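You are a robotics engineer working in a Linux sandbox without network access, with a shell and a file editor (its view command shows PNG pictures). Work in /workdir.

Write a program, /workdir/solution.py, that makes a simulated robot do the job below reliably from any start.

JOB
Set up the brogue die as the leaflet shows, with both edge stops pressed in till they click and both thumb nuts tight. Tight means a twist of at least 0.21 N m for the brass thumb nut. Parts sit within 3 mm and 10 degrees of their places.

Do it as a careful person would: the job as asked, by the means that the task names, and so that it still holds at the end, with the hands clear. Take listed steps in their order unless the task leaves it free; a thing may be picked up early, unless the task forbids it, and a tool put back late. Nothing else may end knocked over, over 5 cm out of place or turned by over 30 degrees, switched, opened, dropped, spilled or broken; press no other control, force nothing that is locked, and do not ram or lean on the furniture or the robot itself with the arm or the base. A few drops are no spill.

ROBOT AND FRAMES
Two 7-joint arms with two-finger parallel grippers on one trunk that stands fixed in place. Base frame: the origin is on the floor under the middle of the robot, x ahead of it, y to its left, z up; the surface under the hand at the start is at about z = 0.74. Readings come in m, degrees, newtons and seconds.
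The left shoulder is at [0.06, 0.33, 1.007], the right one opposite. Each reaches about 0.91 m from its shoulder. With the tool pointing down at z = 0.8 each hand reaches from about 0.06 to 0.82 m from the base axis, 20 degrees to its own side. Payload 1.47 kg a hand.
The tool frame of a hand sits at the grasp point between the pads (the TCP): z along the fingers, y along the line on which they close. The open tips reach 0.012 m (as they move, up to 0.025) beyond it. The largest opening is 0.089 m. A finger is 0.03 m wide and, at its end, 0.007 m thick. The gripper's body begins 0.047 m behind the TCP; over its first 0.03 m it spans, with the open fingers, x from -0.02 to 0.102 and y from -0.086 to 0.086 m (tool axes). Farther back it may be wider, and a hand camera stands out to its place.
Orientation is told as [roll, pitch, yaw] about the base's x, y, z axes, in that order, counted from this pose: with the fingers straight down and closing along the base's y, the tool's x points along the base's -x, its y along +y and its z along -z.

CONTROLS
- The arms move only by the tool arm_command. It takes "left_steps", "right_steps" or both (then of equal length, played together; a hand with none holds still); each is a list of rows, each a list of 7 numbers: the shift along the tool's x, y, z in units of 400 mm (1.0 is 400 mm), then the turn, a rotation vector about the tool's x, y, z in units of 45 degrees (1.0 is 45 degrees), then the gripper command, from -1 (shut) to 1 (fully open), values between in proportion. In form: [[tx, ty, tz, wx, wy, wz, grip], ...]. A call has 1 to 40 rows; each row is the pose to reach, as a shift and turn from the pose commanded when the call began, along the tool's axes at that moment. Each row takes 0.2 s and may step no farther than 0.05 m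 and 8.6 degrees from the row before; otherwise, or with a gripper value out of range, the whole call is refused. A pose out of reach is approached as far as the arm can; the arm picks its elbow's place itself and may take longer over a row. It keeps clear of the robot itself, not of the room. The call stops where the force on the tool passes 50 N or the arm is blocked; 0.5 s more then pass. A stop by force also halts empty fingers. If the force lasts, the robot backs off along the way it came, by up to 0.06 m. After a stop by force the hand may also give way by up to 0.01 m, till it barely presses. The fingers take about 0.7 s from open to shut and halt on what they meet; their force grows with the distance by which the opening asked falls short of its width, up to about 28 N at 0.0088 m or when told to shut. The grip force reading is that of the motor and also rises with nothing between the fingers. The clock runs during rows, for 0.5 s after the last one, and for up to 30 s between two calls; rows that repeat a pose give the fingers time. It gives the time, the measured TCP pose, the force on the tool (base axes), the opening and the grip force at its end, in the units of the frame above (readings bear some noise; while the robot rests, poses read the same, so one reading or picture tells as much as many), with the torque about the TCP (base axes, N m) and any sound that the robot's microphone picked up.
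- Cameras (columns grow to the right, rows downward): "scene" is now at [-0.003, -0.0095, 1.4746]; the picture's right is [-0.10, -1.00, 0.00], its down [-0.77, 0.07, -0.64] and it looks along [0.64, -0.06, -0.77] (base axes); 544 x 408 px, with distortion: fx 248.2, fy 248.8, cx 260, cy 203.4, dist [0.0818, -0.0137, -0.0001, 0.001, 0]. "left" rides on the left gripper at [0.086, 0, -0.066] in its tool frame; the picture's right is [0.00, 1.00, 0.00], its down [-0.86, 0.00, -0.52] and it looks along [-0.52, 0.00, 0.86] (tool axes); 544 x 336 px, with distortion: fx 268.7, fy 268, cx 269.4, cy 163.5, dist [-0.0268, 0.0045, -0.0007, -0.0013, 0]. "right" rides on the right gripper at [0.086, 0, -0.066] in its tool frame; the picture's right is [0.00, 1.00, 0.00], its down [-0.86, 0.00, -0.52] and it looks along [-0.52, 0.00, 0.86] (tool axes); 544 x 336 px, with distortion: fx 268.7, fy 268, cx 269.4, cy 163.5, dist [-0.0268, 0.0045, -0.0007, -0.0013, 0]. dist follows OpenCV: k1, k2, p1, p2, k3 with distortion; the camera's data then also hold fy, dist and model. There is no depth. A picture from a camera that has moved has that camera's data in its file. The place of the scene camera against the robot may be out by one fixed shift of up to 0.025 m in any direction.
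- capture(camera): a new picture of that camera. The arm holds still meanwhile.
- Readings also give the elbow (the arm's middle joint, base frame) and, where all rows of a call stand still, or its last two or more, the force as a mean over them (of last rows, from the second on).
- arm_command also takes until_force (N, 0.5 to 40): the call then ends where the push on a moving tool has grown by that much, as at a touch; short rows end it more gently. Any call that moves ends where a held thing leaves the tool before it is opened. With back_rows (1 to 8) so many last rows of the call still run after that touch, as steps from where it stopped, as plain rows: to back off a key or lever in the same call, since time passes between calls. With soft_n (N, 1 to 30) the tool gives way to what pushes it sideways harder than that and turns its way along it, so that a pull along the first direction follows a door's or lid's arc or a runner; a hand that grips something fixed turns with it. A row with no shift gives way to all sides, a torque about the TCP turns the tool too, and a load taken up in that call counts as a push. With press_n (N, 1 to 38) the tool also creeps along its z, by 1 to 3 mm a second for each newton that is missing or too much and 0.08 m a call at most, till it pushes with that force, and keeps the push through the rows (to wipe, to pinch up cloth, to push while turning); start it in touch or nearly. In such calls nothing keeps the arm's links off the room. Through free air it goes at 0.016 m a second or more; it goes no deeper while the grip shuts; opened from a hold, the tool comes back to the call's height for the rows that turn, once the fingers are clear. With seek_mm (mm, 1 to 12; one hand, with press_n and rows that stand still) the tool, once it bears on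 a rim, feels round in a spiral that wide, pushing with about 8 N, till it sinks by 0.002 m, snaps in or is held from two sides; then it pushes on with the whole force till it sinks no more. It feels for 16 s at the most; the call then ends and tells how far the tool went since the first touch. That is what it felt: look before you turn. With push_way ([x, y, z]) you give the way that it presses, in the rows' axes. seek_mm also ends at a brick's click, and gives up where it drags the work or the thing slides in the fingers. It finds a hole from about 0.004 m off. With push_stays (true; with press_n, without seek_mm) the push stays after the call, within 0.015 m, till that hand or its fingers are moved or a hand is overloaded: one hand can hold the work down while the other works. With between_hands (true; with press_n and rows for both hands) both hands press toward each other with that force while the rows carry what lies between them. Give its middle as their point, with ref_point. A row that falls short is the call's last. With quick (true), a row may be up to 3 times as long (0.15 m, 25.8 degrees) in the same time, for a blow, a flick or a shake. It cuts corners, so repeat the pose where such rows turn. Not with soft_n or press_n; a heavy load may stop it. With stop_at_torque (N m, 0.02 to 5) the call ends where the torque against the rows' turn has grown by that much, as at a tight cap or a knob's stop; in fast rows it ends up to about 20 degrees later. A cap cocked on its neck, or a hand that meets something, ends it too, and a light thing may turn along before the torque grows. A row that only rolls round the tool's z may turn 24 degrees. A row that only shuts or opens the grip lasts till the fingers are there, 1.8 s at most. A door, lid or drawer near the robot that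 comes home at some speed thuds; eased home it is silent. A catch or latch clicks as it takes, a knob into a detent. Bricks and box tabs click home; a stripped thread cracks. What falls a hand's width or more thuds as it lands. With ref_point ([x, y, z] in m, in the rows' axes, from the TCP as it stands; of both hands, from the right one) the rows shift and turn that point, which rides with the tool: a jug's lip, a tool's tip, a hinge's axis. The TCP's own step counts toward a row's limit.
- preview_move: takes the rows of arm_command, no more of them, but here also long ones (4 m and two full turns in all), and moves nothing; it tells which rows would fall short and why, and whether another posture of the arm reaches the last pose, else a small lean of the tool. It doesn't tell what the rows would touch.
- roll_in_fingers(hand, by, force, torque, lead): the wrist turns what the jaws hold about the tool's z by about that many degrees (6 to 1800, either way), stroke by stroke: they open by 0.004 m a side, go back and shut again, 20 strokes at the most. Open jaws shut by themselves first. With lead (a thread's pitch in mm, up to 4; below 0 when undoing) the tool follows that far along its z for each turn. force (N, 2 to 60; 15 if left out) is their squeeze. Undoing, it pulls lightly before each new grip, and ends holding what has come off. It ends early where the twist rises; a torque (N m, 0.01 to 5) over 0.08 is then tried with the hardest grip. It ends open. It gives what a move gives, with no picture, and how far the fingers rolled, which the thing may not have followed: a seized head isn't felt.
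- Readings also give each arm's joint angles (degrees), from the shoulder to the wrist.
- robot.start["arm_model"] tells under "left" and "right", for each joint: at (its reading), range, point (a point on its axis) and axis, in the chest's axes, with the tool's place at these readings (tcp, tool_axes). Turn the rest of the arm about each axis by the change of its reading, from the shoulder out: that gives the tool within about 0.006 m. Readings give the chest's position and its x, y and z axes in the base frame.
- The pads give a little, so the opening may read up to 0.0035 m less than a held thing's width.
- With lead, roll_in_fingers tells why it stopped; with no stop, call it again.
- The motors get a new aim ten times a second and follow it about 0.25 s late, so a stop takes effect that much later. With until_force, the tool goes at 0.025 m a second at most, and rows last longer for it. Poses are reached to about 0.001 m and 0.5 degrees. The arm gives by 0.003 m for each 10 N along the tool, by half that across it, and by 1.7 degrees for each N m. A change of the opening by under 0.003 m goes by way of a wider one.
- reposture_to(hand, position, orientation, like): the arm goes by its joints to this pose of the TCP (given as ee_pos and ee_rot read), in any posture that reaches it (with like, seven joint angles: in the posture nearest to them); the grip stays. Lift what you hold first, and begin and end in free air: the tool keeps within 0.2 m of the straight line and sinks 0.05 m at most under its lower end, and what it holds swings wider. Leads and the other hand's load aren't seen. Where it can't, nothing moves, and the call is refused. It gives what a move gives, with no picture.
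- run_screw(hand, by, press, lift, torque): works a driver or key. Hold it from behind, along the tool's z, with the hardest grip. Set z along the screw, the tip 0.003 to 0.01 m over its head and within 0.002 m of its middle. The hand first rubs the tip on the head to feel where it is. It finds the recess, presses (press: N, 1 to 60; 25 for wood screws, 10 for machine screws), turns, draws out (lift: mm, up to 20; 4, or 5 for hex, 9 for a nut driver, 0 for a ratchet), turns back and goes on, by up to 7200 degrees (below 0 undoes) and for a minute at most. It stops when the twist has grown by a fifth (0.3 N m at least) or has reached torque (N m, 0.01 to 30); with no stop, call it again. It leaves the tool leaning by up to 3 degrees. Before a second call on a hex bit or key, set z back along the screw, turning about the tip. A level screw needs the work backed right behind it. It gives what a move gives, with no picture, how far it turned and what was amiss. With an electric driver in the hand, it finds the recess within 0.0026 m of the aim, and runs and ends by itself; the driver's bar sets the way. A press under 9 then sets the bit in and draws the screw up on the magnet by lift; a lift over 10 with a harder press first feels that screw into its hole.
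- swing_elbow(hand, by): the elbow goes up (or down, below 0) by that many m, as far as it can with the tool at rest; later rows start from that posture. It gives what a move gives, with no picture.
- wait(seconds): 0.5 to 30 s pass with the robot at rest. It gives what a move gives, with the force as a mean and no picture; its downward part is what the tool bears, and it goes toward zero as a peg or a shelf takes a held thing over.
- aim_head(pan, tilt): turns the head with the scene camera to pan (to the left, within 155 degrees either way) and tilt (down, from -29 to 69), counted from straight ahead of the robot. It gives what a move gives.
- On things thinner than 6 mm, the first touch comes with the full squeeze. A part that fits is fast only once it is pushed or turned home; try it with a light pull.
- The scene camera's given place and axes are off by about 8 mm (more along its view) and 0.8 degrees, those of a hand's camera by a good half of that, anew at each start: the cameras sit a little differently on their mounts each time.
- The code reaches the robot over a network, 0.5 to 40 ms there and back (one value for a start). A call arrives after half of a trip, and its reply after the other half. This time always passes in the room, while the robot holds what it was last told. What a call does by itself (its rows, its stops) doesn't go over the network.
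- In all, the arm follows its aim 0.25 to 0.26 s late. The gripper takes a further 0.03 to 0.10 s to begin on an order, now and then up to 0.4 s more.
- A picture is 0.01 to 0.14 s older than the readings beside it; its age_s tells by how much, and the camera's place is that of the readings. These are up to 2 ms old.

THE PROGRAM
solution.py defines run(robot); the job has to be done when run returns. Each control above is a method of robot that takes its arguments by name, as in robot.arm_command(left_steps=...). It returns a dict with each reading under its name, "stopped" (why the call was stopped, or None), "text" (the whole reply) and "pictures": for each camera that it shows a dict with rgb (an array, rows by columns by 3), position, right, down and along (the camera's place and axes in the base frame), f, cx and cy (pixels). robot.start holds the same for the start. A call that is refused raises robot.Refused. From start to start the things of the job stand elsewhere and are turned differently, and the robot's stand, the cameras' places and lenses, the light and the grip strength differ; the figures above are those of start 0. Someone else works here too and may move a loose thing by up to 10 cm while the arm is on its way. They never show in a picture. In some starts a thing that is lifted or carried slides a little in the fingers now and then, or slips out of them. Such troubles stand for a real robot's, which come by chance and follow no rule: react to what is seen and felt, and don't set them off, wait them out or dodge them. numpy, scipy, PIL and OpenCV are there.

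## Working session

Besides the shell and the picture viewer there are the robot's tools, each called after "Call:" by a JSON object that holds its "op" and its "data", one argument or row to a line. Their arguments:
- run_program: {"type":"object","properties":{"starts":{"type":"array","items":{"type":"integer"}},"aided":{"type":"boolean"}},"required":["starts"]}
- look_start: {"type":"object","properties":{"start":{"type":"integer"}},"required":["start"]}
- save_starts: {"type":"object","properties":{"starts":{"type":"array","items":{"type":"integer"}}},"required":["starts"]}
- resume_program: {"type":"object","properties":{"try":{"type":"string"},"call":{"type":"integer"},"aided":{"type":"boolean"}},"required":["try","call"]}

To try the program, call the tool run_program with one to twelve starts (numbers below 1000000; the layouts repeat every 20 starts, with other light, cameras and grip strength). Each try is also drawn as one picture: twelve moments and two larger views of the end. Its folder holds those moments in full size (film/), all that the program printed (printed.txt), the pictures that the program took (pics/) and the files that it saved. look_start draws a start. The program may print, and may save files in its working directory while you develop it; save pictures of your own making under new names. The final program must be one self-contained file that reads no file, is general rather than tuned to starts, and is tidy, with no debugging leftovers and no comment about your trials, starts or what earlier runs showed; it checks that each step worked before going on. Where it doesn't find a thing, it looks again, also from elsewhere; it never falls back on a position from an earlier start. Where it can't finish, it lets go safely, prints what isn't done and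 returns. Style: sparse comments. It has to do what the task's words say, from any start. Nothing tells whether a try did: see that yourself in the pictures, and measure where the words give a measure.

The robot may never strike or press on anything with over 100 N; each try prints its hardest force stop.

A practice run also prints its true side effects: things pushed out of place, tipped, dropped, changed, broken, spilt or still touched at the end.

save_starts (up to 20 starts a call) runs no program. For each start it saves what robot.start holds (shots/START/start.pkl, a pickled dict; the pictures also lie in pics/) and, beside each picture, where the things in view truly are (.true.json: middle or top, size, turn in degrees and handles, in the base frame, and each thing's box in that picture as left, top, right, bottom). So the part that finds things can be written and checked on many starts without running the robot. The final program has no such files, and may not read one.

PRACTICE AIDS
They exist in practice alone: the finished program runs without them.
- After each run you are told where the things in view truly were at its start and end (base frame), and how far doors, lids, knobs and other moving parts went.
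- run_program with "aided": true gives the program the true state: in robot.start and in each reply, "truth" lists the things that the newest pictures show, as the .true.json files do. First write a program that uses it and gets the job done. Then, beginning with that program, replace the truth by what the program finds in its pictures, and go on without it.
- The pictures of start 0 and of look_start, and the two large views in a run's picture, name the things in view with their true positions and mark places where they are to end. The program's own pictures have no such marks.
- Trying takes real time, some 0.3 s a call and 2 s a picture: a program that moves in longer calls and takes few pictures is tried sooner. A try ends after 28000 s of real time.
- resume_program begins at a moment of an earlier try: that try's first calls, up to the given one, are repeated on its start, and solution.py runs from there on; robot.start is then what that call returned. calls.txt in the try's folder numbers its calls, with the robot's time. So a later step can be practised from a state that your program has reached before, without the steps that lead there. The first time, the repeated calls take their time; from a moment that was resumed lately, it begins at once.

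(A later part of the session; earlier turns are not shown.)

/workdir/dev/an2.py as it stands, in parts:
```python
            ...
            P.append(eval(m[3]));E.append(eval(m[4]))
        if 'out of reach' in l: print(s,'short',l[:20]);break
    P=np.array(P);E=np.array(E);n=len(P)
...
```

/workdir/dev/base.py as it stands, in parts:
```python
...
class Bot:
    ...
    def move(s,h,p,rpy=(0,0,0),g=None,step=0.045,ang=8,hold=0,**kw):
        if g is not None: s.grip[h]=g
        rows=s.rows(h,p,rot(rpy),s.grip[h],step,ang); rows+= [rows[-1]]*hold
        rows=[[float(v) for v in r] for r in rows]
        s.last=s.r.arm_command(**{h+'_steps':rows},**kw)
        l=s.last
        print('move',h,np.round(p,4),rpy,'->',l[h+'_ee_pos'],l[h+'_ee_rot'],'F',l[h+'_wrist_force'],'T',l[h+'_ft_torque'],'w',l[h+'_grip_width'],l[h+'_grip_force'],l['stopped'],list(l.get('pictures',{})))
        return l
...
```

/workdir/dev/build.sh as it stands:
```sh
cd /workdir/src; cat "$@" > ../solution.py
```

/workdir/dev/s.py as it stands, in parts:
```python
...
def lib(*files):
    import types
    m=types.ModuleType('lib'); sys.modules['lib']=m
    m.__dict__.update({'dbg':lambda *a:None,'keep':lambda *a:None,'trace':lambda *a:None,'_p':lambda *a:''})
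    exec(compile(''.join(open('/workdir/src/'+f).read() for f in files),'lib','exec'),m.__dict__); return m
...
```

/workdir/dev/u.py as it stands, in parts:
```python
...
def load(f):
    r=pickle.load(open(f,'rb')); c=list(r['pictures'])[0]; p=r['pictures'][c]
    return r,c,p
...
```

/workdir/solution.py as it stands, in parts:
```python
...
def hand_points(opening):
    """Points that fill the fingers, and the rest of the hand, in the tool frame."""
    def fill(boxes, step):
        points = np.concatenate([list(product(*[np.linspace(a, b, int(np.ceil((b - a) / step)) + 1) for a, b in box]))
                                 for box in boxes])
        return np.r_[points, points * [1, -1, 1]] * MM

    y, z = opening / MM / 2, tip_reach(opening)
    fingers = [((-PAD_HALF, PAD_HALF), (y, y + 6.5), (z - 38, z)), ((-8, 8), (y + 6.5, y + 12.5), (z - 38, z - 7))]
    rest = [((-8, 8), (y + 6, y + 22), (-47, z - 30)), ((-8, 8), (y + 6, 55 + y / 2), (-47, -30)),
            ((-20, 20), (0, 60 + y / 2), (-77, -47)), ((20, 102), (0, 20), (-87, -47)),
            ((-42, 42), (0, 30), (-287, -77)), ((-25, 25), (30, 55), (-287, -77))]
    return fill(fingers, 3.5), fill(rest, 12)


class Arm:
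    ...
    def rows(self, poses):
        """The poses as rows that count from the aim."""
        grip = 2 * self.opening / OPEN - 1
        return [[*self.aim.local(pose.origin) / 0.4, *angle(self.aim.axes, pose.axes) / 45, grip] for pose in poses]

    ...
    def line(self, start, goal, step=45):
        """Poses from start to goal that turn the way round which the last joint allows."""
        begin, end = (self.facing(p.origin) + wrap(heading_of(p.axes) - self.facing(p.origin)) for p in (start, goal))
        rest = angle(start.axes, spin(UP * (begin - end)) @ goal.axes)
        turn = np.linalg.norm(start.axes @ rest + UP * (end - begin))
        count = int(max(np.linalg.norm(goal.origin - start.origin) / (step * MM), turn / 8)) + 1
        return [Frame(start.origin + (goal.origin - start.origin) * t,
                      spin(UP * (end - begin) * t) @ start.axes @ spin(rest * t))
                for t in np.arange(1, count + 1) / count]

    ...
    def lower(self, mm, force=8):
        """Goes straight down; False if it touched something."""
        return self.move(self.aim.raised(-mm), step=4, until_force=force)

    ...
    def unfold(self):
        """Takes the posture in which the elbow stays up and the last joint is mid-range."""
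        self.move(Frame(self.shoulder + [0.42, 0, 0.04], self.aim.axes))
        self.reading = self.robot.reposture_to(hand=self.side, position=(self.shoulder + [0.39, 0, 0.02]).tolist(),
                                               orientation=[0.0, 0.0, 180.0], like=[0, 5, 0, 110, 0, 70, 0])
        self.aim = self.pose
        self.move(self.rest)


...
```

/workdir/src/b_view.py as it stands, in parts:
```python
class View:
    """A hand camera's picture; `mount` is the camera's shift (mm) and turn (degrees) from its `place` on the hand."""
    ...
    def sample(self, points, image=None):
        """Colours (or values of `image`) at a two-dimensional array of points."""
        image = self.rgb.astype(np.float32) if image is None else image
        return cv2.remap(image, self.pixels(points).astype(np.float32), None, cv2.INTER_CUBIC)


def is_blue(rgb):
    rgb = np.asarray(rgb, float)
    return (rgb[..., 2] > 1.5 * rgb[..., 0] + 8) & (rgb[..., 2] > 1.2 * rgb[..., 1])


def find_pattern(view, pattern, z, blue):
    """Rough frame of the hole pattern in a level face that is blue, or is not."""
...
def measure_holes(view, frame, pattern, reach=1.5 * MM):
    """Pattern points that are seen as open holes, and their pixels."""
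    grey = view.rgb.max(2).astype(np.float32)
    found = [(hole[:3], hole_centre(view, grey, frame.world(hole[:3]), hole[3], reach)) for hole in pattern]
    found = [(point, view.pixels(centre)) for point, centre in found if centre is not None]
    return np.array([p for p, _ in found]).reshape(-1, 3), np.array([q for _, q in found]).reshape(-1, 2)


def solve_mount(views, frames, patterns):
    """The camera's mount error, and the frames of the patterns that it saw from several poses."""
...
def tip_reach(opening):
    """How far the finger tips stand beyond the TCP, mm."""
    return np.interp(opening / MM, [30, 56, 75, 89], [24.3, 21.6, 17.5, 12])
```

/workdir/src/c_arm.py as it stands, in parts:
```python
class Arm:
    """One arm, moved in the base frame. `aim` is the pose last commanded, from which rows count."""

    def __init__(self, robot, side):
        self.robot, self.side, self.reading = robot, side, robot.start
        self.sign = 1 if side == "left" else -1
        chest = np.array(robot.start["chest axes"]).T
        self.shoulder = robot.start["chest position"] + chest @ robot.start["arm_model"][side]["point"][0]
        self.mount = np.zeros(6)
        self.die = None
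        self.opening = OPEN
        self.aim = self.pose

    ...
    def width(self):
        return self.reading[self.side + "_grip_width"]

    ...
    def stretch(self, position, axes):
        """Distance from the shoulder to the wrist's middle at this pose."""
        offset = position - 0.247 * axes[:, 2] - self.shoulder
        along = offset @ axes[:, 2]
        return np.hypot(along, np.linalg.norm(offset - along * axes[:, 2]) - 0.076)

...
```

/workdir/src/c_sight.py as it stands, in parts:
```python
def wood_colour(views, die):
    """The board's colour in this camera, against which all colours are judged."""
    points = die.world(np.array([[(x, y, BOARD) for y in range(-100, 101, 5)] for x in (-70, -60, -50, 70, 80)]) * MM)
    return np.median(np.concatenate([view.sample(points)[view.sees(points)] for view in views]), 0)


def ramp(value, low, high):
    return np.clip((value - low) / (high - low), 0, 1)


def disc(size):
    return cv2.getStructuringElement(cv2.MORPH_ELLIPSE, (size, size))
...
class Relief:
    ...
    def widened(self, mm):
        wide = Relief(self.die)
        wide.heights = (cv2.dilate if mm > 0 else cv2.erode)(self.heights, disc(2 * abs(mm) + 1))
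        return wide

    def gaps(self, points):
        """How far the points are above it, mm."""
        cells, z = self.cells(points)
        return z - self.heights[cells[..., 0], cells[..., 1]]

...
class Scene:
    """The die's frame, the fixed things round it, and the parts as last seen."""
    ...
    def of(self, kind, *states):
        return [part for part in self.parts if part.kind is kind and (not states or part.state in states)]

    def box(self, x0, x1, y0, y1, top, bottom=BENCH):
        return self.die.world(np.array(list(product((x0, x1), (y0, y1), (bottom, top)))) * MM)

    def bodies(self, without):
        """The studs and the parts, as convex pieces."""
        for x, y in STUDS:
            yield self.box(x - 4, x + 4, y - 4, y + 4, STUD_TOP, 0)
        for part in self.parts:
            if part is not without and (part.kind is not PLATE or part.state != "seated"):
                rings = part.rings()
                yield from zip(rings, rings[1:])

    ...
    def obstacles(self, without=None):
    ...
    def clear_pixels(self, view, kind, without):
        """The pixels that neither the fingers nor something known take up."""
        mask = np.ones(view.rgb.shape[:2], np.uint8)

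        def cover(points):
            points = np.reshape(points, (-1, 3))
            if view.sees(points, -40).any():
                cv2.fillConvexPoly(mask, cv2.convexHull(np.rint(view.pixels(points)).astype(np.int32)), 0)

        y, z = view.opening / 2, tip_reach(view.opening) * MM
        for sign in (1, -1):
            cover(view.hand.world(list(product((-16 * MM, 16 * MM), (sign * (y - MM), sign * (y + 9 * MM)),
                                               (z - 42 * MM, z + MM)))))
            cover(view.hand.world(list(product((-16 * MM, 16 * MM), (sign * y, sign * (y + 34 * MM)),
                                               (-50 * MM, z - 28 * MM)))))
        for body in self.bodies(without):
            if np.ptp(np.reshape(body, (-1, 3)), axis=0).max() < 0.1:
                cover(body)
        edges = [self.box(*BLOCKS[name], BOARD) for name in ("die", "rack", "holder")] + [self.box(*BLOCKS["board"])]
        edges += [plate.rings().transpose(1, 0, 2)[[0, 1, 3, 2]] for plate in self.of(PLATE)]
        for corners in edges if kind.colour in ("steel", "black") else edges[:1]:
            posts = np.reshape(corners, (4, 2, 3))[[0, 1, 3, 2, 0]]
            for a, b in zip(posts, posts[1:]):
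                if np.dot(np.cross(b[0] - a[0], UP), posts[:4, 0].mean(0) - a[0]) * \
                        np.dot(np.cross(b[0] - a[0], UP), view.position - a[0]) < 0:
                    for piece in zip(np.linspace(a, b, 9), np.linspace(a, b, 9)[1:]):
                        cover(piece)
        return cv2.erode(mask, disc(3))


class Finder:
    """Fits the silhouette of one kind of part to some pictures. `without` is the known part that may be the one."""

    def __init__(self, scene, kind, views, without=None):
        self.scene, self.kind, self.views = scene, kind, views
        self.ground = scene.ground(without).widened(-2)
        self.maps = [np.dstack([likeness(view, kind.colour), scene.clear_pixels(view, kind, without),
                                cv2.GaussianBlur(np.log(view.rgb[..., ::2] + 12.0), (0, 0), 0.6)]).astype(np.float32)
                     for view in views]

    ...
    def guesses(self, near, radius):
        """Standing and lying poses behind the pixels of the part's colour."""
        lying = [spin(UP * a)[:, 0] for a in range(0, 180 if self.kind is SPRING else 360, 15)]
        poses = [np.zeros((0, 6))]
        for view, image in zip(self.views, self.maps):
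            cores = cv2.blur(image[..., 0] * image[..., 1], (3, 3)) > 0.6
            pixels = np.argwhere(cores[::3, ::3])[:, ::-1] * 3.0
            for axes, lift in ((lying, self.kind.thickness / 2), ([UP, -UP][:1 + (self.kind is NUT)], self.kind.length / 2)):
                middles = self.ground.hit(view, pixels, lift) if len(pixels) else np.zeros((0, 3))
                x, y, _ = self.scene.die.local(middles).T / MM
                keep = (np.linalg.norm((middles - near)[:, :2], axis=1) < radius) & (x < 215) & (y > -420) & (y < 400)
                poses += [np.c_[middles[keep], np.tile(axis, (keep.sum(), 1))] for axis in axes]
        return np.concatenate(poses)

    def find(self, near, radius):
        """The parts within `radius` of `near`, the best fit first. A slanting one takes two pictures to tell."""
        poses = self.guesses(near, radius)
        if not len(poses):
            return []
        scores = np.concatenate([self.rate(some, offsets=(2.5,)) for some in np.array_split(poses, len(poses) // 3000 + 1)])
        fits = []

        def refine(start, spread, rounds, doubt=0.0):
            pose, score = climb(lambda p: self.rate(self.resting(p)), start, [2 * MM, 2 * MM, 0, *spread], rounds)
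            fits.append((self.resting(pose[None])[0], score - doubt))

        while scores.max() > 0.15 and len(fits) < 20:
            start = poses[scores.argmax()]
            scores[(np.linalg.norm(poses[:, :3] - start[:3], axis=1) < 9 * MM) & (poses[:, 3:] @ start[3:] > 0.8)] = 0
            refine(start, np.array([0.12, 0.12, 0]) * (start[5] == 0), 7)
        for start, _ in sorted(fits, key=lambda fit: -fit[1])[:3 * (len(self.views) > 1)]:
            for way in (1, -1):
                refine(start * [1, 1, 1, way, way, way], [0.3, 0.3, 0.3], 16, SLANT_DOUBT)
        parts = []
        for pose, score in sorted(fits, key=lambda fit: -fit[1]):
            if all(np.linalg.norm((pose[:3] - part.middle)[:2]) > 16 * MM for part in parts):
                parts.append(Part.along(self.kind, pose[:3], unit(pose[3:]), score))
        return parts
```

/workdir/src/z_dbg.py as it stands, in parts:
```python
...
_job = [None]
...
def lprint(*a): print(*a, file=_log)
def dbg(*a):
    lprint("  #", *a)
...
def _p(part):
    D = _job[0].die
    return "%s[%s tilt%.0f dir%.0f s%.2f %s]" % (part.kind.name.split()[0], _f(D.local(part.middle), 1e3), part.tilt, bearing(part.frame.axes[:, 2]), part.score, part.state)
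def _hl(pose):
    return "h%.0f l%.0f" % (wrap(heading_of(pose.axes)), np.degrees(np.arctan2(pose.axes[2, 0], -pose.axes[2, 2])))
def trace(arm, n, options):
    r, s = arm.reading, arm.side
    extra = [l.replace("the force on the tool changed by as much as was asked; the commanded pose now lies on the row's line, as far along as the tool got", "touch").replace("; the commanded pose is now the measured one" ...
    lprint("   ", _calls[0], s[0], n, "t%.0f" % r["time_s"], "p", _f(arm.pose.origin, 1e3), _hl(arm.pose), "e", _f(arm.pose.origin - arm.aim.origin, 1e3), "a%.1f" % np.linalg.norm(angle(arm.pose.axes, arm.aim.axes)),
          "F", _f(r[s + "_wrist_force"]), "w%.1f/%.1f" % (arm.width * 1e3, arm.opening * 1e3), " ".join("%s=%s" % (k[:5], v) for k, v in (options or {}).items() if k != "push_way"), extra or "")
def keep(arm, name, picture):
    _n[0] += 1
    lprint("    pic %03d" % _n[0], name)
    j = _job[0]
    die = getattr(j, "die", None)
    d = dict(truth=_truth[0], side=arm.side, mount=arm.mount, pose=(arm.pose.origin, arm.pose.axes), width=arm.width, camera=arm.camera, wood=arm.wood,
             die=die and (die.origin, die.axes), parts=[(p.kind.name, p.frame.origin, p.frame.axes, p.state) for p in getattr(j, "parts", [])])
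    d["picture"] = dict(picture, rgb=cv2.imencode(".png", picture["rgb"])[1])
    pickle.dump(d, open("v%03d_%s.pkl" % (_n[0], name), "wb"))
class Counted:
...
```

```bash
cd /workdir; cat > src/a_head.py <<'E'
"""Sets up the brogue die as its leaflet shows: punches, edge stops, springs, stripper plate, thumb nuts."""
import re
from dataclasses import dataclass
from functools import lru_cache
from itertools import permutations, product

import cv2
import numpy as np
from scipy.optimize import least_squares
from scipy.spatial.transform import Rotation

MM = 1e-3
UP = np.array([0.0, 0.0, 1.0])
OPEN = 89 * MM
PAD_HALF = 15
BENCH_Z = 0.74
CRUISE_Z = BENCH_Z + 105 * MM
TWIST = 0.32
PITCH = 1.25
SLANT_DOUBT = 0.05
SPARE_TRIES = 10

# The kit in mm, from the middle of the die's top face; x points away from the robot.
BENCH, BOARD, SPRING_TOP, PLATE_TOP, THREAD_START, STUD_TOP = -36, -22, 28, 36, 43, 51
LEAFLET_X = 150
SMALL_HOLES = [(x, y) for x in (13, -13) for y in (-44, 0, 44)]
LARGE_HOLES = [(0, y) for y in (-66, -22, 22, 66)]
DIAMOND_HOLES = [(0, -88), (0, 88)]
STOP_HOLES = [(37, 66), (37, -66)]
STUDS = [(0, -115), (0, 115)]
DIE_PATTERN = np.array([(*p, 0, r) for holes, r in ((SMALL_HOLES, 4.6), (LARGE_HOLES, 6.1), (STOP_HOLES, 4.0))
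                        for p in holes]) * MM
PLATE_PATTERN = np.array([(*p, 0, r) for holes, r in ((SMALL_HOLES, 3.5), (LARGE_HOLES, 5.3), (DIAMOND_HOLES, 5.6),
                                                      (STUDS, 5.3)) for p in holes]) * MM
# Fixed blocks: x range, y range, top.
BLOCKS = {"board": (-170, 130, -360, 360, BOARD), "die": (-36, 51, -135, 135, 0), "rack": (-120, 40, 160, 345, -14),
          "holder": (25, 65, -322, -198, -10), "left bearer": (-148, -92, 97, 103, -12),
          "right bearer": (-148, -92, -103, -97, -12), "next board": (-175, 150, -900, -386, -30),
          "next kit": (-175, 150, -900, -404, -5), "shoe": (-175, 200, -900, -620, 150)}


@dataclass(frozen=True)
class Kind:
    """A kind of part; lengths in mm, angles in degrees."""
    name: str
    colour: str
    profile: tuple       # (height, half width) from the foot up
    anchors: tuple       # heights at which it is gripped: standing, lying
    bite: float          # how far the fingers reach past that point
    seats: list
    headings: tuple = (0,)           # of the hand at the seat, against the die
    leans: tuple = (35, 30, 40, 25)  # of the hand at the seat, the best first
    entry: float = 0     # height of its foot where it first meets its seat
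    depth: float = 9     # how far it is led in from there
    home: float = -14.5  # height of its foot once seated
    store: tuple = ()    # the holes of the rack or holder that are made for it
    socket: float = 8    # how deep those are
    flats: int = 0       # angle between the ways in which it can be gripped, if it is not round

    @property
    def length(self):
        return self.profile[-1][0] * MM

    @property
    def thickness(self):
        return 2 * max(r for _, r in self.profile) * MM

    def width(self, height):
        return 2 * np.interp(height, *zip(*self.profile)) * MM


def punch(shank, tip):
    return (0, shank - 1.5), (1.5, shank), (35, shank), (39, tip), (49, tip)


ANY_HEADING = tuple(range(-90, 91, 15))
SMALL = Kind("small punch", "steel", punch(4.25, 2), (30, 29), 8, SMALL_HOLES,
             store=((-95, 230), (-95, 318), (-40, 186), (-40, 274), (15, 230), (15, 274)))
LARGE = Kind("large punch", "gold", punch(5.75, 3.75), (30, 27), 8, LARGE_HOLES,
             store=((-95, 274), (-40, 230), (15, 186), (15, 318)))
DIAMOND = Kind("diamond punch", "black", punch(5.5, 2.75), (44, 27), 6, DIAMOND_HOLES, headings=(-45, 45),
               store=((-95, 186), (-40, 318)), flats=90)
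STOP = Kind("edge stop", "gold", ((0, 3.75), (11.9, 3.75), (12, 6.5), (54, 6.5)), (45, 38), 9, STOP_HOLES,
            home=-12, store=((45, -228), (45, -292)), socket=12)
SPRING = Kind("spring", "red", ((0, 10.5), (28, 10.5)), (20, 18), 9, STUDS, ANY_HEADING, (35, 25, 45, 15, 55),
              entry=STUD_TOP, depth=23, home=0)
PLATE = Kind("stripper plate", "blue", ((0, 28), (8, 28)), (4, 4), 9, [(0, 0)], (-90, 90), (10, 0, 20, 30),
             entry=STUD_TOP, depth=STUD_TOP - SPRING_TOP, home=SPRING_TOP, flats=180)
NUT = Kind("thumb nut", "gold", ((0, 9), (4.4, 9), (4.5, 15), (16, 15)), (10, 10), 8, STUDS, ANY_HEADING,
           (25, 15, 35, 45, 0, 55), entry=STUD_TOP, depth=STUD_TOP - THREAD_START, home=THREAD_START)
LEAFLET_ORDER = (SMALL, LARGE, DIAMOND, STOP, SPRING, PLATE, NUT)


class Failed(Exception):
    """A step that could not be done."""


class Mishap(Exception):
    """A move that went wrong and can be tried again."""


def unit(v):
    return np.asarray(v, float) / np.maximum(np.linalg.norm(v, axis=-1, keepdims=True), 1e-12)


def ramp(value, low, high):
    return np.clip((value - low) / (high - low), 0, 1)


def spin(vector):
    """Rotation matrix of a rotation vector in degrees."""
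    return cv2.Rodrigues(np.radians(np.asarray(vector, float)))[0]


def angle(axes, other):
    return Rotation.from_matrix(axes.T @ other).as_rotvec(degrees=True)


def wrap(degrees, period=360):
    return (degrees + period / 2) % period - period / 2


def bearing(v):
    return np.degrees(np.arctan2(v[1], v[0]))


def apart(a, b):
    """Level distance."""
    return np.linalg.norm((a - b)[..., :2], axis=-1)


def tool(heading, lean=0.0):
    """Tool axes with the camera towards `heading` and the fingers leaning that way from straight down."""
    return spin(UP * heading) @ spin([0, -lean, 0]) @ np.diag([1.0, -1.0, -1.0])


def heading_of(axes):
    return bearing(axes[:, 1]) + 90


class Frame:
    def __init__(self, origin, axes):
        self.origin, self.axes = np.array(origin, float), np.array(axes, float)

    def __mul__(self, inner):
        return Frame(self.world(inner.origin), self.axes @ inner.axes)

    @property
    def yaw(self):
        return bearing(self.axes[:, 0])

    def world(self, points):
        return self.origin + np.asarray(points) @ self.axes.T

    def local(self, points):
        return (np.asarray(points) - self.origin) @ self.axes

    def at(self, x, y, z=0.0):
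        return self.world(np.array([x, y, z]) * MM)

    def within(self, x, y, z, turn=0.0):
        """The frame at that place in this one, turned about its z."""
        return Frame(self.at(x, y, z), self.axes @ spin(UP * turn))

    def moved(self, shift, turn=(0, 0, 0)):
        """Shifted by mm and turned by degrees, both in the base frame."""
        return Frame(self.origin + np.asarray(shift) * MM, spin(turn) @ self.axes)

    def raised(self, mm):
        return self.moved(UP * mm)


@dataclass(eq=False)
class Part:
    kind: Kind
    frame: Frame          # at its foot, z along its axis
    state: str = "loose"  # or "stored", "seated"
    score: float = 0

    @classmethod
    def along(cls, kind, middle, axis, score):
        axis = -axis if kind is SPRING and axis[2] < 0 else axis
        axes = spin(UP * bearing(axis)) @ spin([0, np.degrees(np.arccos(np.clip(axis[2], -1, 1))), 0])
        return cls(kind, Frame(middle - axis * kind.length / 2, axes), score=score)

    @property
    def middle(self):
        return self.frame.world(UP * self.kind.length / 2)

    @property
    def tilt(self):
        return np.degrees(np.arccos(np.clip(self.frame.axes[2, 2], -1, 1)))

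    @property
    def stands(self):
        return self.tilt < 10 or self.kind is PLATE

    def rings(self):
        """Its surface as rings of points, from the foot up."""
        angles = np.linspace(0, 2 * np.pi, 20, endpoint=False)
        ring = np.c_[np.cos(angles), np.sin(angles)]
        if self.kind.flats:
            ring = np.array([(1, 1), (-1, 1), (-1, -1), (1, -1)]) * [131 / 28 if self.kind is PLATE else 1, 1]
        return self.frame.world([np.c_[ring * r, np.full(len(ring), z)] * MM for z, r in self.kind.profile])


E
python3 - <<'E'
s=open('/workdir/src/c_sight.py').read()
s=s.replace('''def ramp(value, low, high):
    return np.clip((value - low) / (high - low), 0, 1)


''','')
s=s.replace("if part is not without and (part.kind is not PLATE or part.state != \"seated\"):","if part is not without and part.kind is not PLATE:")
s=s.replace('''            if np.ptp(np.reshape(body, (-1, 3)), axis=0).max() < 0.1:
                cover(body)
''','''            cover(body)
''')
i=s.index('        edges = [self.box'); j=s.index('        return cv2.erode(mask')
s=s[:i]+'''        # Side faces are dark or bear labels.
        blocks = [self.box(*BLOCKS["die"], BOARD)]
        if kind.colour in ("steel", "black"):
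            blocks += [self.box(*BLOCKS[name], BOARD) for name in ("rack", "holder")] + [self.box(*BLOCKS["board"])]
            blocks += [plate.rings() for plate in self.of(PLATE)]
        for block in blocks:
            for a, b in zip(block.swapaxes(0, 1), np.roll(block.swapaxes(0, 1), -1, 0)):
                if np.cross(b[0] - a[0], UP) @ (view.position - a[0]) > 0:
                    posts = np.linspace(a, b, 9)
                    for piece in zip(posts, posts[1:]):
                        cover(piece)
'''+s[j:]
s=s.replace('''        return self.die.world(np.array(list(product((x0, x1), (y0, y1), (bottom, top)))) * MM)
''','''        corners = (x0, y0), (x1, y0), (x1, y1), (x0, y1)
        return self.die.world(np.array([[(*corner, z) for corner in corners] for z in (bottom, top)]) * MM)
''')
s=s.replace("np.linalg.norm((middles - near)[:, :2], axis=1) < radius","apart(middles, near) < radius").replace("np.linalg.norm((pose[:3] - part.middle)[:2]) > 16","apart(pose[:3], part.middle) > 16")
s+='''

def find_plate(views, die):
    """The stripper plate, from its holes."""
    for top, first in product((-4, -14, -28, 8, 22, PLATE_TOP, 46), views):
        frame = find_pattern(first, PLATE_PATTERN, die.at(0, 0, top)[2], True)
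        for _ in range(3 if frame else 0):
            sightings = [(view, *measure_holes(view, frame, PLATE_PATTERN, 2.5 * MM)) for view in views]
            if sum(len(points) for _, points, _ in sightings) < 6:
                break
            fit = least_squares(lambda v: np.concatenate(
                [(view.pixels(frame.moved(v[:3], v[3:]).world(points)) - pixels).ravel()
                 for view, points, pixels in sightings] + [v[3:5] / 8]), np.zeros(6), loss="soft_l1", f_scale=0.3)
            frame = frame.moved(fit.x[:3], fit.x[3:])
        else:
            if frame and np.median(np.abs(fit.fun)) < 0.4:
                return [Part(PLATE, frame.within(0, 0, -PLATE.length / MM, 90), score=1)]
    return []


def plate_score(view, plate):
    """How well the blue in the picture ends at the far edge of the plate's top."""
    side = -np.sign(plate.frame.local(view.position)[1])
    inner, outer = (is_blue(view.sample(plate.frame.world(
        np.array([[(x, side * y, 8) for x in range(-100, 101, 5)]]) * MM))).mean() for y in (26, 30))
    return inner - outer


'''
open('/workdir/src/c_sight.py','w').write(s)
E
cat > src/d_arm.py <<'E'
@lru_cache(maxsize=None)
def hand_points(opening):
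    """Points that fill the fingers, and the rest of the hand, in the tool frame."""
    def fill(boxes, step):
        points = np.concatenate([list(product(*[np.linspace(a, b, int(np.ceil((b - a) / step)) + 1) for a, b in box]))
                                 for box in boxes])
        return np.r_[points, points * [1, -1, 1]] * MM

    y, z = opening / MM / 2, tip_reach(opening)
    fingers = [((-PAD_HALF, PAD_HALF), (y, y + 6.5), (z - 38, z)), ((-8, 8), (y + 6.5, y + 12.5), (z - 38, z - 7))]
    rest = [((-8, 8), (y + 6, y + 22), (-47, z - 30)), ((-8, 8), (y + 6, 55 + y / 2), (-47, -30)),
            ((-20, 20), (0, 60 + y / 2), (-77, -47)), ((20, 102), (0, 20), (-87, -47)),
            ((-42, 42), (0, 30), (-287, -77)), ((-25, 25), (30, 55), (-287, -77))]
    return fill(fingers, 3.5), fill(rest, 12)


class Arm:
    """One arm, moved in the base frame. `aim` is the pose last commanded, from which rows count."""

    def __init__(self, robot, side):
        self.robot, self.side, self.reading = robot, side, robot.start
        self.sign = 1 if side == "left" else -1
        chest = np.array(robot.start["chest axes"]).T
        self.shoulder = robot.start["chest position"] + chest @ robot.start["arm_model"][side]["point"][0]
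        self.rest = Frame(self.shoulder + [0.34, self.sign * 0.08, 0.06], tool(0))
        self.camera = self.pose.local(robot.start["pictures"][side]["position"])
        self.mount, self.wood = np.zeros(6), None
        self.aim, self.opening = self.pose, OPEN
        self.load = None  # the held part's foot in the tool frame
        self.clicked = False

    @property
    def pose(self):
        angles = Rotation.from_euler("xyz", self.reading[self.side + "_ee_rot"], degrees=True)
        return Frame(self.reading[self.side + "_ee_pos"], angles.as_matrix() @ np.diag([-1.0, 1.0, -1.0]))

    @property
    def width(self):
        return self.reading[self.side + "_grip_width"]

    @property
    def twist(self):
        return self.reading[self.side + "_ft_torque"][2]

    @property
    def stopped(self):
        return self.reading["stopped"] or ""

    def facing(self, point):
        return bearing(point - self.shoulder)

    def stretch(self, pose):
        """Distance from the shoulder to the wrist's middle at this pose."""
        along = pose.axes[:, 2]
        offset = pose.origin - 0.247 * along - self.shoulder
        return np.hypot(offset @ along, np.linalg.norm(offset - (offset @ along) * along) - 0.076)

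    def strain(self, pose):
        """How awkward the pose is for this arm; infinite where it is out of reach."""
        stretch, turn = self.stretch(pose), abs(wrap(heading_of(pose.axes) - self.facing(pose.origin)))
        if not 0.25 < stretch < 0.634 or turn > 150 or self.sign * (pose.origin[1] - self.shoulder[1]) < -0.62:
            return np.inf
        return 25 * ramp(stretch, 0.58, 0.634) + 15 * ramp(stretch, 0.38, 0.25) + turn / 10

    def rows(self, poses):
        """The poses as rows that count from the aim."""
        grip = 2 * self.opening / OPEN - 1
        return {self.side + "_steps": np.array([[*self.aim.local(pose.origin) / 0.4,
                                                 *angle(self.aim.axes, pose.axes) / 45, grip] for pose in poses]).tolist()}

    def play(self, poses, **options):
        """Runs through the poses; False if the arm was stopped or fell short."""
        for first in range(0, len(poses), 40):
            start, chunk = self.aim, poses[first:first + 40]
            self.reading = self.robot.arm_command(**self.rows(chunk), **options)
            self.aim = chunk[-1]
            trace(self, len(chunk), options)
            self.clicked |= bool(re.search(r"heard.*(snap|click)", self.reading["text"]))
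            short = "out of reach" in self.reading["text"]
            if "row's line" in self.stopped:
                way = unit(self.aim.origin - start.origin)
                self.aim = Frame(start.origin + way * (way @ (self.pose.origin - start.origin)), self.aim.axes)
            elif self.stopped or short or "seek_mm" in options:
                self.aim = self.pose
            if self.load is not None and (self.width < 2.5 * MM or "left the tool" in self.stopped):
                raise Mishap("it slipped out of the fingers")
            if self.stopped or short:
                return False
        return True

    def line(self, start, goal, step=45, turn_step=8):
        """Poses from start to goal that turn the way round which the last joint allows."""
        begin, end = (self.facing(p.origin) + wrap(heading_of(p.axes) - self.facing(p.origin)) for p in (start, goal))
        rest = angle(start.axes, spin(UP * (begin - end)) @ goal.axes)
        turn = np.linalg.norm(start.axes @ rest + UP * (end - begin))
        count = int(max(np.linalg.norm(goal.origin - start.origin) / (step * MM), turn / turn_step)) + 1
        return [Frame(start.origin + (goal.origin - start.origin) * t,
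                      spin(UP * (end - begin) * t) @ start.axes @ spin(rest * t))
                for t in np.arange(1, count + 1) / count]

    def move(self, goal, step=45):
        """Goes straight to the goal and comes to rest there."""
        return self.play(self.line(self.aim, goal, step) + [goal] * 2)

    def lower(self, mm, force=8):
        """Goes straight down; False if it touched something."""
        return self.play(self.line(self.aim, self.aim.raised(-mm), 4), until_force=force)

    def overhead(self, pose, load):
        """The pose, high enough for the hand and its load to pass over everything on the bench."""
        drop = max(32 * MM, 0 if load is None else np.linalg.norm(load) + 3 * MM)
        high = pose.raised(max(0, CRUISE_Z + drop - pose.origin[2]) / MM)
        inward = unit((self.shoulder - pose.origin) * [1, 1, 0])
        return high.moved(inward * np.clip(self.stretch(high) - 0.63, 0, 0.02) / MM)

    def miss(self, goal):
        """How far the load's foot, or else the TCP, is from where it would be at the goal, mm."""
        point = np.zeros(3) if self.load is None else self.load
        return np.linalg.norm(self.pose.world(point) - goal.world(point)) / MM

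    def settle(self, goal, tolerance, slant=1.0):
        """Takes out what the arm fell short of the goal."""
        if np.linalg.norm(angle(self.pose.axes, goal.axes)) > slant:
            self.aim = self.pose
        elif self.miss(goal) > tolerance:
            point = np.zeros(3) if self.load is None else self.load
            self.aim = Frame(self.pose.world(point) - self.aim.axes @ point, self.aim.axes)
        else:
            return
        self.move(goal)

    def travel(self, goal):
        """Goes up, across and down to the goal."""
        for _ in range(3):
            up, over = self.overhead(self.aim, self.load), self.overhead(goal, self.load)
            poses = []
            for start, end, step in ((self.aim, up, 20), (up, over, 45), (over, goal, 20)):
                if np.linalg.norm(end.origin - start.origin) > 0.1 * MM or not np.allclose(start.axes, end.axes):
                    poses += self.line(start, end, step) + [end]
            if self.play(poses + [goal] * 2) and self.miss(goal) < 8:
                return
            self.aim = self.pose
        raise Mishap("the arm did not get there")

    def can_follow(self, waypoints):
        poses = [pose for a, b in zip([self.aim] + waypoints, waypoints) for pose in self.line(a, b, 200, 50)]
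        try:
            return "every row is in reach" in self.robot.preview_move(**self.rows(poses))["text"]
        except self.robot.Refused:
            return True

    def grip(self, opening):
        self.opening = min(opening, OPEN)
        self.play([self.aim] * 2)

    def release(self, opening):
        """Lets go and draws the fingers straight up."""
        self.load = None
        self.grip(opening)
        self.move(self.aim.raised(32), 8)

    def seek(self, mm):
        """Feels round for the hole or stud under the load; True if the load came to be held by it."""
        self.play([self.aim] * 2, press_n=8, seek_mm=mm, push_way=(-UP @ self.aim.axes).tolist())
        return "held from two sides" in self.stopped

    def roll(self, degrees):
        """Runs a nut down its thread; True once it has taken the full twist."""
        self.reading = self.robot.roll_in_fingers(hand=self.side, by=degrees, torque=TWIST, lead=PITCH)
        self.aim, self.opening = self.pose, self.width
        trace(self, 0, {})
        return "rose to the torque" in self.stopped

    def look(self, name=""):
        picture = self.robot.capture(camera=self.side)["pictures"][self.side]
        keep(self, name, picture)
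        return View(picture, self.pose, self.camera, self.mount, self.width, self.wood)

    def look_from(self, pose, name=""):
        self.opening = OPEN
        self.travel(pose)
        return self.look(name)

    def park(self):
        if np.linalg.norm(self.aim.origin - self.rest.origin) > 20 * MM:
            self.travel(self.rest)

    def unfold(self):
        """Takes the posture in which the elbow stays up and the last joint is mid-range."""
        self.move(Frame(self.shoulder + [0.42, 0, 0.04], self.aim.axes))
        front = Frame(self.shoulder + [0.39, 0, 0.02], tool(0))
        self.reading = self.robot.reposture_to(hand=self.side, position=front.origin.tolist(),
                                               orientation=[0.0, 0.0, 180.0], like=[0, 5, 0, 110, 0, 70, 0])
        self.aim = front
        self.move(self.rest)


E
cat > src/e_plan.py <<'E'
@dataclass
class Plan:
    arm: Arm
    part: Part
    spun: Frame      # the part's frame, turned about its axis to face the hand
    target: Frame    # that frame where the part first meets its new place
    hold: Frame      # the hand in that frame
    width: float
    opening: float
    depth: float
    purpose: str     # "seat", "store" or "lay"


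def hold_on(down, lean, anchor, bite, width):
    """The hand in a part's frame, the pads' lowest corner `bite` past the anchor in the direction `down`."""
    axes = tool(0, lean)
    sine, _, cosine = down @ axes
    if cosine < 0.3:
        return None
    inset = min(bite / max(2 * abs(sine), 1e-6), PAD_HALF)
    pad = np.sign(sine) * (PAD_HALF - inset), 0, tip_reach(width) - (bite - inset * abs(sine)) / cosine
    return Frame((UP * anchor - axes @ pad) * MM, axes)


class Planner:
    """Chooses the arm and the grip with which a part gets to its seat, or else to a place from which it can."""

    def __init__(self, scene, arms, part):
        self.scene, self.arms, self.part, self.kind = scene, arms, part, part.kind
        self.relief = scene.obstacles(part)
        self.tight, self.roomy, self.wide = (self.relief.widened(mm) for mm in (1, 5, 8))

    def crowding(self, pose, *openings):
        cost = 0
        for opening in openings:
            fingers, rest = (pose.world(points) for points in hand_points(round(opening, 4)))
            if self.wide.gaps(rest).min() < 3 or self.tight.gaps(fingers).min() < 0.3:
                return np.inf
            cost = max(cost, 15 * (self.roomy.gaps(fingers).min() < 0))
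        return cost

    def holds(self, seating):
        """Ways of gripping as cost, width and hold, with the turned part frames that each can be used in."""
        part, kind = self.part, self.kind
        if part.stands or part.tilt > 170:
            groups = [[part.frame.within(0, 0, 0, turn) for turn in range(0, 360, kind.flats or 15)]]
        else:
            groups = [[part.frame.within(0, 0, 0, turn)] for turn in (0, 180)]
        for frames in groups:
            down = -UP @ frames[0].axes
            slant = np.degrees(np.arctan2(down[0], -down[2]))
            lying = abs(down[0]) > abs(down[2]) and kind is not PLATE
            down = np.sign(down) * ([1, 0, 0] if lying else UP)
            if seating:
                leans = [(4 * rank, lean) for rank, lean in enumerate(kind.leans)]
            else:
                leans = [(abs(lean - 10) / 10, slant + lean) for lean in (-30, -20, -14, 0, 15, 30, 45, 60, 70)]
            if lying or part.tilt > 90:
                deepest = min(kind.thickness / MM / 2 - 0.6, kind.bite)
                anchors = [(abs(shift), kind.anchors[1] + shift) for shift in ((0, -6, -12) if kind.store else (0,))]
            else:
                deepest, anchors = kind.bite, [(0, kind.anchors[0])]
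            for (lean_cost, lean), (anchor_cost, anchor), share in product(leans, anchors, (1, 0.75, 0.5)):
                hold = hold_on(down, lean, anchor, deepest * share, kind.width(anchor))
                if hold:
                    yield lean_cost + anchor_cost + 80 * (1 - share), kind.width(anchor), hold, frames

    def choose(self, targets, depth, purpose):
        """The cheapest plan to one of the targets that the arm can follow."""
        options = []
        for cost, width, hold, frames in self.holds(purpose == "seat"):
            openings = (10, 6) if self.kind.store else (14, 7)
            for arm in self.arms:
                picks = [(arm.strain(frame * hold) + 12 * rank, width + gap * MM, frame)
                         for frame in frames for rank, gap in enumerate(openings)]
                pick = cheapest(picks, lambda opening, frame: self.crowding(frame * hold, opening, width))
                if pick is None:
                    continue
                places = [(arm.strain(target * hold) + 20 * apart(target.origin, self.part.middle), target)
                          for target in targets]
                # The seats of punches and stops leave less room than the margins ask for.
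                limit = 60 if purpose == "seat" else np.inf
                place = cheapest(places, lambda target: min(limit, self.crowding(
                    (target * hold).raised(-depth), width, width + release_gap(self.kind))))
                if place:
                    options.append((cost + pick[0] + place[0],
                                    Plan(arm, self.part, pick[2], place[1], hold, width, pick[1], depth, purpose)))
        for cost, plan in sorted(options, key=lambda option: option[0])[:12]:
            arm, pick, place = plan.arm, plan.spun * plan.hold, plan.target * plan.hold
            over = [arm.overhead(pose, plan.hold.origin) for pose in (pick, place)]
            fine = arm.can_follow([over[0], pick, over[0], over[1], place.raised(-depth)])
            dbg("plan", purpose, arm.side, "cost %.0f" % cost, _hl(pick), "->", _hl(place), np.round(self.scene.die.local(plan.target.origin) / MM), "open %.1f" % (plan.opening / MM), len(options), fine)
            if fine:
                return plan
        return None

    def free_spots(self):
        """Level places with nothing near."""
        high, low = self.relief.widened(35), self.relief.widened(-22)
        for x, y in product((-250, -210, -140, -90), range(-320, 321, 80)):
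            point = self.scene.die.at(x, y, 0)
            if high.gaps(point) == low.gaps(point):
                yield x, y, -low.gaps(point)

    def plan(self, seat):
        die, kind = self.scene.die, self.kind
        if self.part.stands:
            plan = self.choose([die.within(*seat, kind.entry, turn) for turn in kind.headings], kind.depth, "seat")
            if plan:
                return plan
        spots = list(self.free_spots())
        turns = range(-90, 91, 90 if kind.flats else 30)
        if kind.store:
            holes = [hole for hole in kind.store if not self.scene.occupant(hole, self.part)]
            plan = self.choose([die.within(*hole, BOARD + kind.socket, turn) for hole in holes for turn in turns],
                               5, "store")
        else:
            plan = self.choose([die.within(*spot, turn) for spot in spots for turn in turns], 0, "lay")
        if plan or kind is PLATE:
            return plan
        lying = [Frame([0, 0, kind.thickness / 2], spin([0, slant, 0])) * Frame(-UP * kind.length / 2, np.eye(3))
                 for slant in (90, -90)]
        return self.choose([die.within(*spot, turn) * pose for spot in spots if spot[0] < -200
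                            for turn in (-70, 70) for pose in lying], 0, "lay")


def cheapest(options, extra):
    """The option (cost, ...) that is cheapest with its extra cost, which is only worked out where it can matter."""
    best = None
    for cost, *rest in sorted(options, key=lambda option: option[0]):
        if cost >= (best[0] if best else np.inf):
            break
        cost += extra(*rest)
        if cost < (best[0] if best else np.inf):
            best = cost, *rest
    return best


def release_gap(kind):
    return (3.5 if kind.store else 7) * MM


E
python3 - <<'E'
s=open('/workdir/src/c_sight.py').read()
s=s.replace('''    def box(self''','''    def occupant(self, hole, without=None):
        return any(part is not without and part.state != "loose" and part.kind.store and
                   apart(part.frame.origin, self.die.at(*hole)) < 3 * MM for part in self.parts)

    def free_seats(self, kind):
        taken = [part.frame.origin for part in self.of(kind, "seated")]
        return [seat for seat in kind.seats if all(apart(point, self.die.at(*seat)) > 3 * MM for point in taken)]

    def home(self, kind, seat):
        return self.die.within(*seat, kind.home, kind.headings[0] if kind.flats else 0)

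    def box(self''')
open('/workdir/src/c_sight.py','w').write(s)
E
cat > src/f_job.py <<'E'
class Job:
    def __init__(self, robot):
        self.arms = [Arm(robot, "left"), Arm(robot, "right")]
        self.scene = None
        self.done = []

    def use(self, arm):
        for other in self.arms:
            if other is not arm:
                other.park()
        return arm

    def nearer(self, point):
        return self.use(min(self.arms, key=lambda arm: apart(arm.shoulder, point)))

    def calibrate(self, arm):
        """Finds the die, and from several views of its holes the true place of the arm's camera."""
        self.use(arm)
        for x, y, z in ((0.5, -0.04, 1.0), (0.52, 0.1 * arm.sign, 1.02), (0.52, -0.16 * arm.sign, 1.02),
                        (0.42, 0, 1.02), (0.6, 0, 0.98), (0.5, 0.28 * arm.sign, 1.02)):
            views = [arm.look_from(Frame([x, y, z], tool(0, 32)), "survey")]
            die = find_pattern(views[0], DIE_PATTERN, BENCH_Z - BENCH * MM, False)
            if die is None:
                continue
            plate = find_pattern(views[0], PLATE_PATTERN, die.origin[2] - 4 * MM, True)
            facing = arm.facing(die.origin)
            for x, y, z, turn, lean in ((-30, 0, 100, 25, 40), (-40, 10, 100, -35, 35), (-110, 0, 100, -80, 10),
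                                        (-130, 30, 100, 0, 10), (-110, 30, 100, 75, 15), (-110, 40, 100, 140, 0)):
                views.append(arm.look_from(Frame(die.at(x, arm.sign * y, z), tool(facing + arm.sign * turn, lean)), "cal"))
            solved = solve_mount(views, [die, plate][:1 + bool(plate)], [(DIE_PATTERN, False), (PLATE_PATTERN, True)][:1 + bool(plate)])
            if solved:
                arm.mount, (die, *_) = solved
                arm.wood = wood_colour(views, die)
                return die
        raise Failed("the die was not found")

    def lookouts(self, near):
        """Pictures that cover the bench between them, those nearest to `near` first."""
        places = [self.scene.die.at(x, y, 0) for x in (10, -150) for y in (250, 80, -90, -260)]
        for place in sorted(places, key=lambda point: apart(point, near)):
            yield self.nearer(place).look_from(Frame(place + [-0.07, 0, 0.21], tool(0, 35)), "scan")

    def survey(self):
        """Notes what stands in the rack and the holder, and where the loose parts lie."""
        scene, die = self.scene, self.scene.die
        views = list(self.lookouts(die.at(0, 1000)))
        scene.parts += find_plate(sorted(views, key=lambda view: apart(view.position, die.at(-120, 0)))[:2], die)
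        for kind in (SMALL, LARGE, DIAMOND, STOP):
            finders = [Finder(scene, kind, [view]) for view in views]
            for hole in kind.store:
                part = Part(kind, die.within(*hole, BOARD), "stored")
                part.score = max(finder.score(part) for finder in finders)
                dbg("stored", _p(part))
                if part.score > SEEN / 2:
                    scene.parts.append(part)
        for kind in (SPRING, NUT):
            found = [part for view in views for part in Finder(scene, kind, [view]).find(die.origin, 1)]
            for part in sorted(found, key=lambda part: -part.score):
                known = scene.of(kind)
                if all(apart(part.middle, other.middle) > 20 * MM for other in known):
                    dbg("survey", _p(part))
                    if part.score > SEEN and len(known) < len(kind.seats):
                        scene.parts.append(part)

    def examine(self, kind, near, without):
        """The part at or close to `near`, measured in two close pictures."""
        for _ in range(2):
            arm = self.nearer(near)
            facing = arm.facing(near)
            views = []
            for side in (-1, 1):
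                pose = Frame([*near[:2], max(near[2] + 0.1, CRUISE_Z + 0.04)], tool(facing, 35))
                pose = pose.moved(spin(UP * facing) @ [-55, side * 55, 0])
                pose = pose.moved(unit(pose.axes[:, 2] * [1, 1, 0]) * min(0, 0.61 - arm.stretch(pose)) / MM)
                views.append(arm.look_from(pose, "near"))
            found = (find_plate(views, self.scene.die) if kind is PLATE
                     else Finder(self.scene, kind, views, without).find(near, 0.13))
            dbg("examine", *[_p(p) for p in found[:3]])
            found = [part for part in found if part.score > max(SEEN, found[0].score - 0.2)]
            if not found:
                return None
            part = min(found, key=lambda part: apart(part.middle, near))
            if apart(part.middle, near) < 35 * MM:
                break
            near = part.middle
        return part

    def search(self, kind, last):
        """Looks for a part where one was `last` known to be, and then all over the bench."""
        near = last.middle if last else self.scene.die.origin
        part = last and self.examine(kind, near, last)
        tried = []
        for view in () if part else self.lookouts(near):
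            guesses = (find_plate([view], self.scene.die) if kind is PLATE
                       else Finder(self.scene, kind, [view], last).find(near, 1))
            dbg("search", *[_p(p) for p in guesses[:3]])
            for guess in guesses[:2]:
                if guess.score > 0.8 * SEEN and all(apart(guess.middle, point) > 25 * MM for point in tried):
                    tried.append(guess.middle)
                    part = self.examine(kind, guess.middle, last)
                    if part:
                        return part
        return part

    def locate(self, kind, last):
        """Replaces what was known of a loose part by what is seen now."""
        scene = self.scene
        part = self.search(kind, last)
        if last:
            scene.parts.remove(last)
        if part is None:
            raise Failed(f"a {kind.name} was not found")
        scene.parts.append(part)
        if part.tilt < 15:
            for hole in kind.store:
                if apart(part.middle, scene.die.at(*hole)) < 3 * MM:
                    part.frame, part.state = scene.die.within(*hole, BOARD), "stored"
            for seat in scene.free_seats(kind) if kind is not PLATE else ():
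                if apart(part.middle, scene.die.at(*seat)) < 3 * MM:
                    part.frame, part.state = scene.home(kind, seat), "loose" if kind is STOP else "seated"
        return part

    def sees(self, view, part):
        score = plate_score(view, part) if part.kind is PLATE else Finder(self.scene, part.kind, [view], part).score(part)
        dbg("sees", _p(part), "%.2f" % score)
        return score > SEEN / 2

    def take(self, plan):
        arm, part, pose = self.use(plan.arm), plan.part, plan.spun * plan.hold
        arm.opening = plan.opening
        arm.travel(pose.raised(35))
        arm.settle(pose.raised(35), 1.0)
        if part.state == "loose" and part.kind is not PLATE and not self.sees(arm.look("hover"), part):
            raise Mishap("it is no longer where it was")
        part.state = "loose"
        if not arm.lower(35) and arm.pose.origin[2] > pose.origin[2] + 2.5 * MM:
            raise Mishap("something is in the fingers' way")
        foot = arm.pose.local(plan.spun.origin) * [1, 0, 1]
        arm.grip(0)
        if not max(3 * MM, plan.width - 4.5 * MM) < arm.width < plan.width + 2.5 * MM:
            arm.release(plan.opening)
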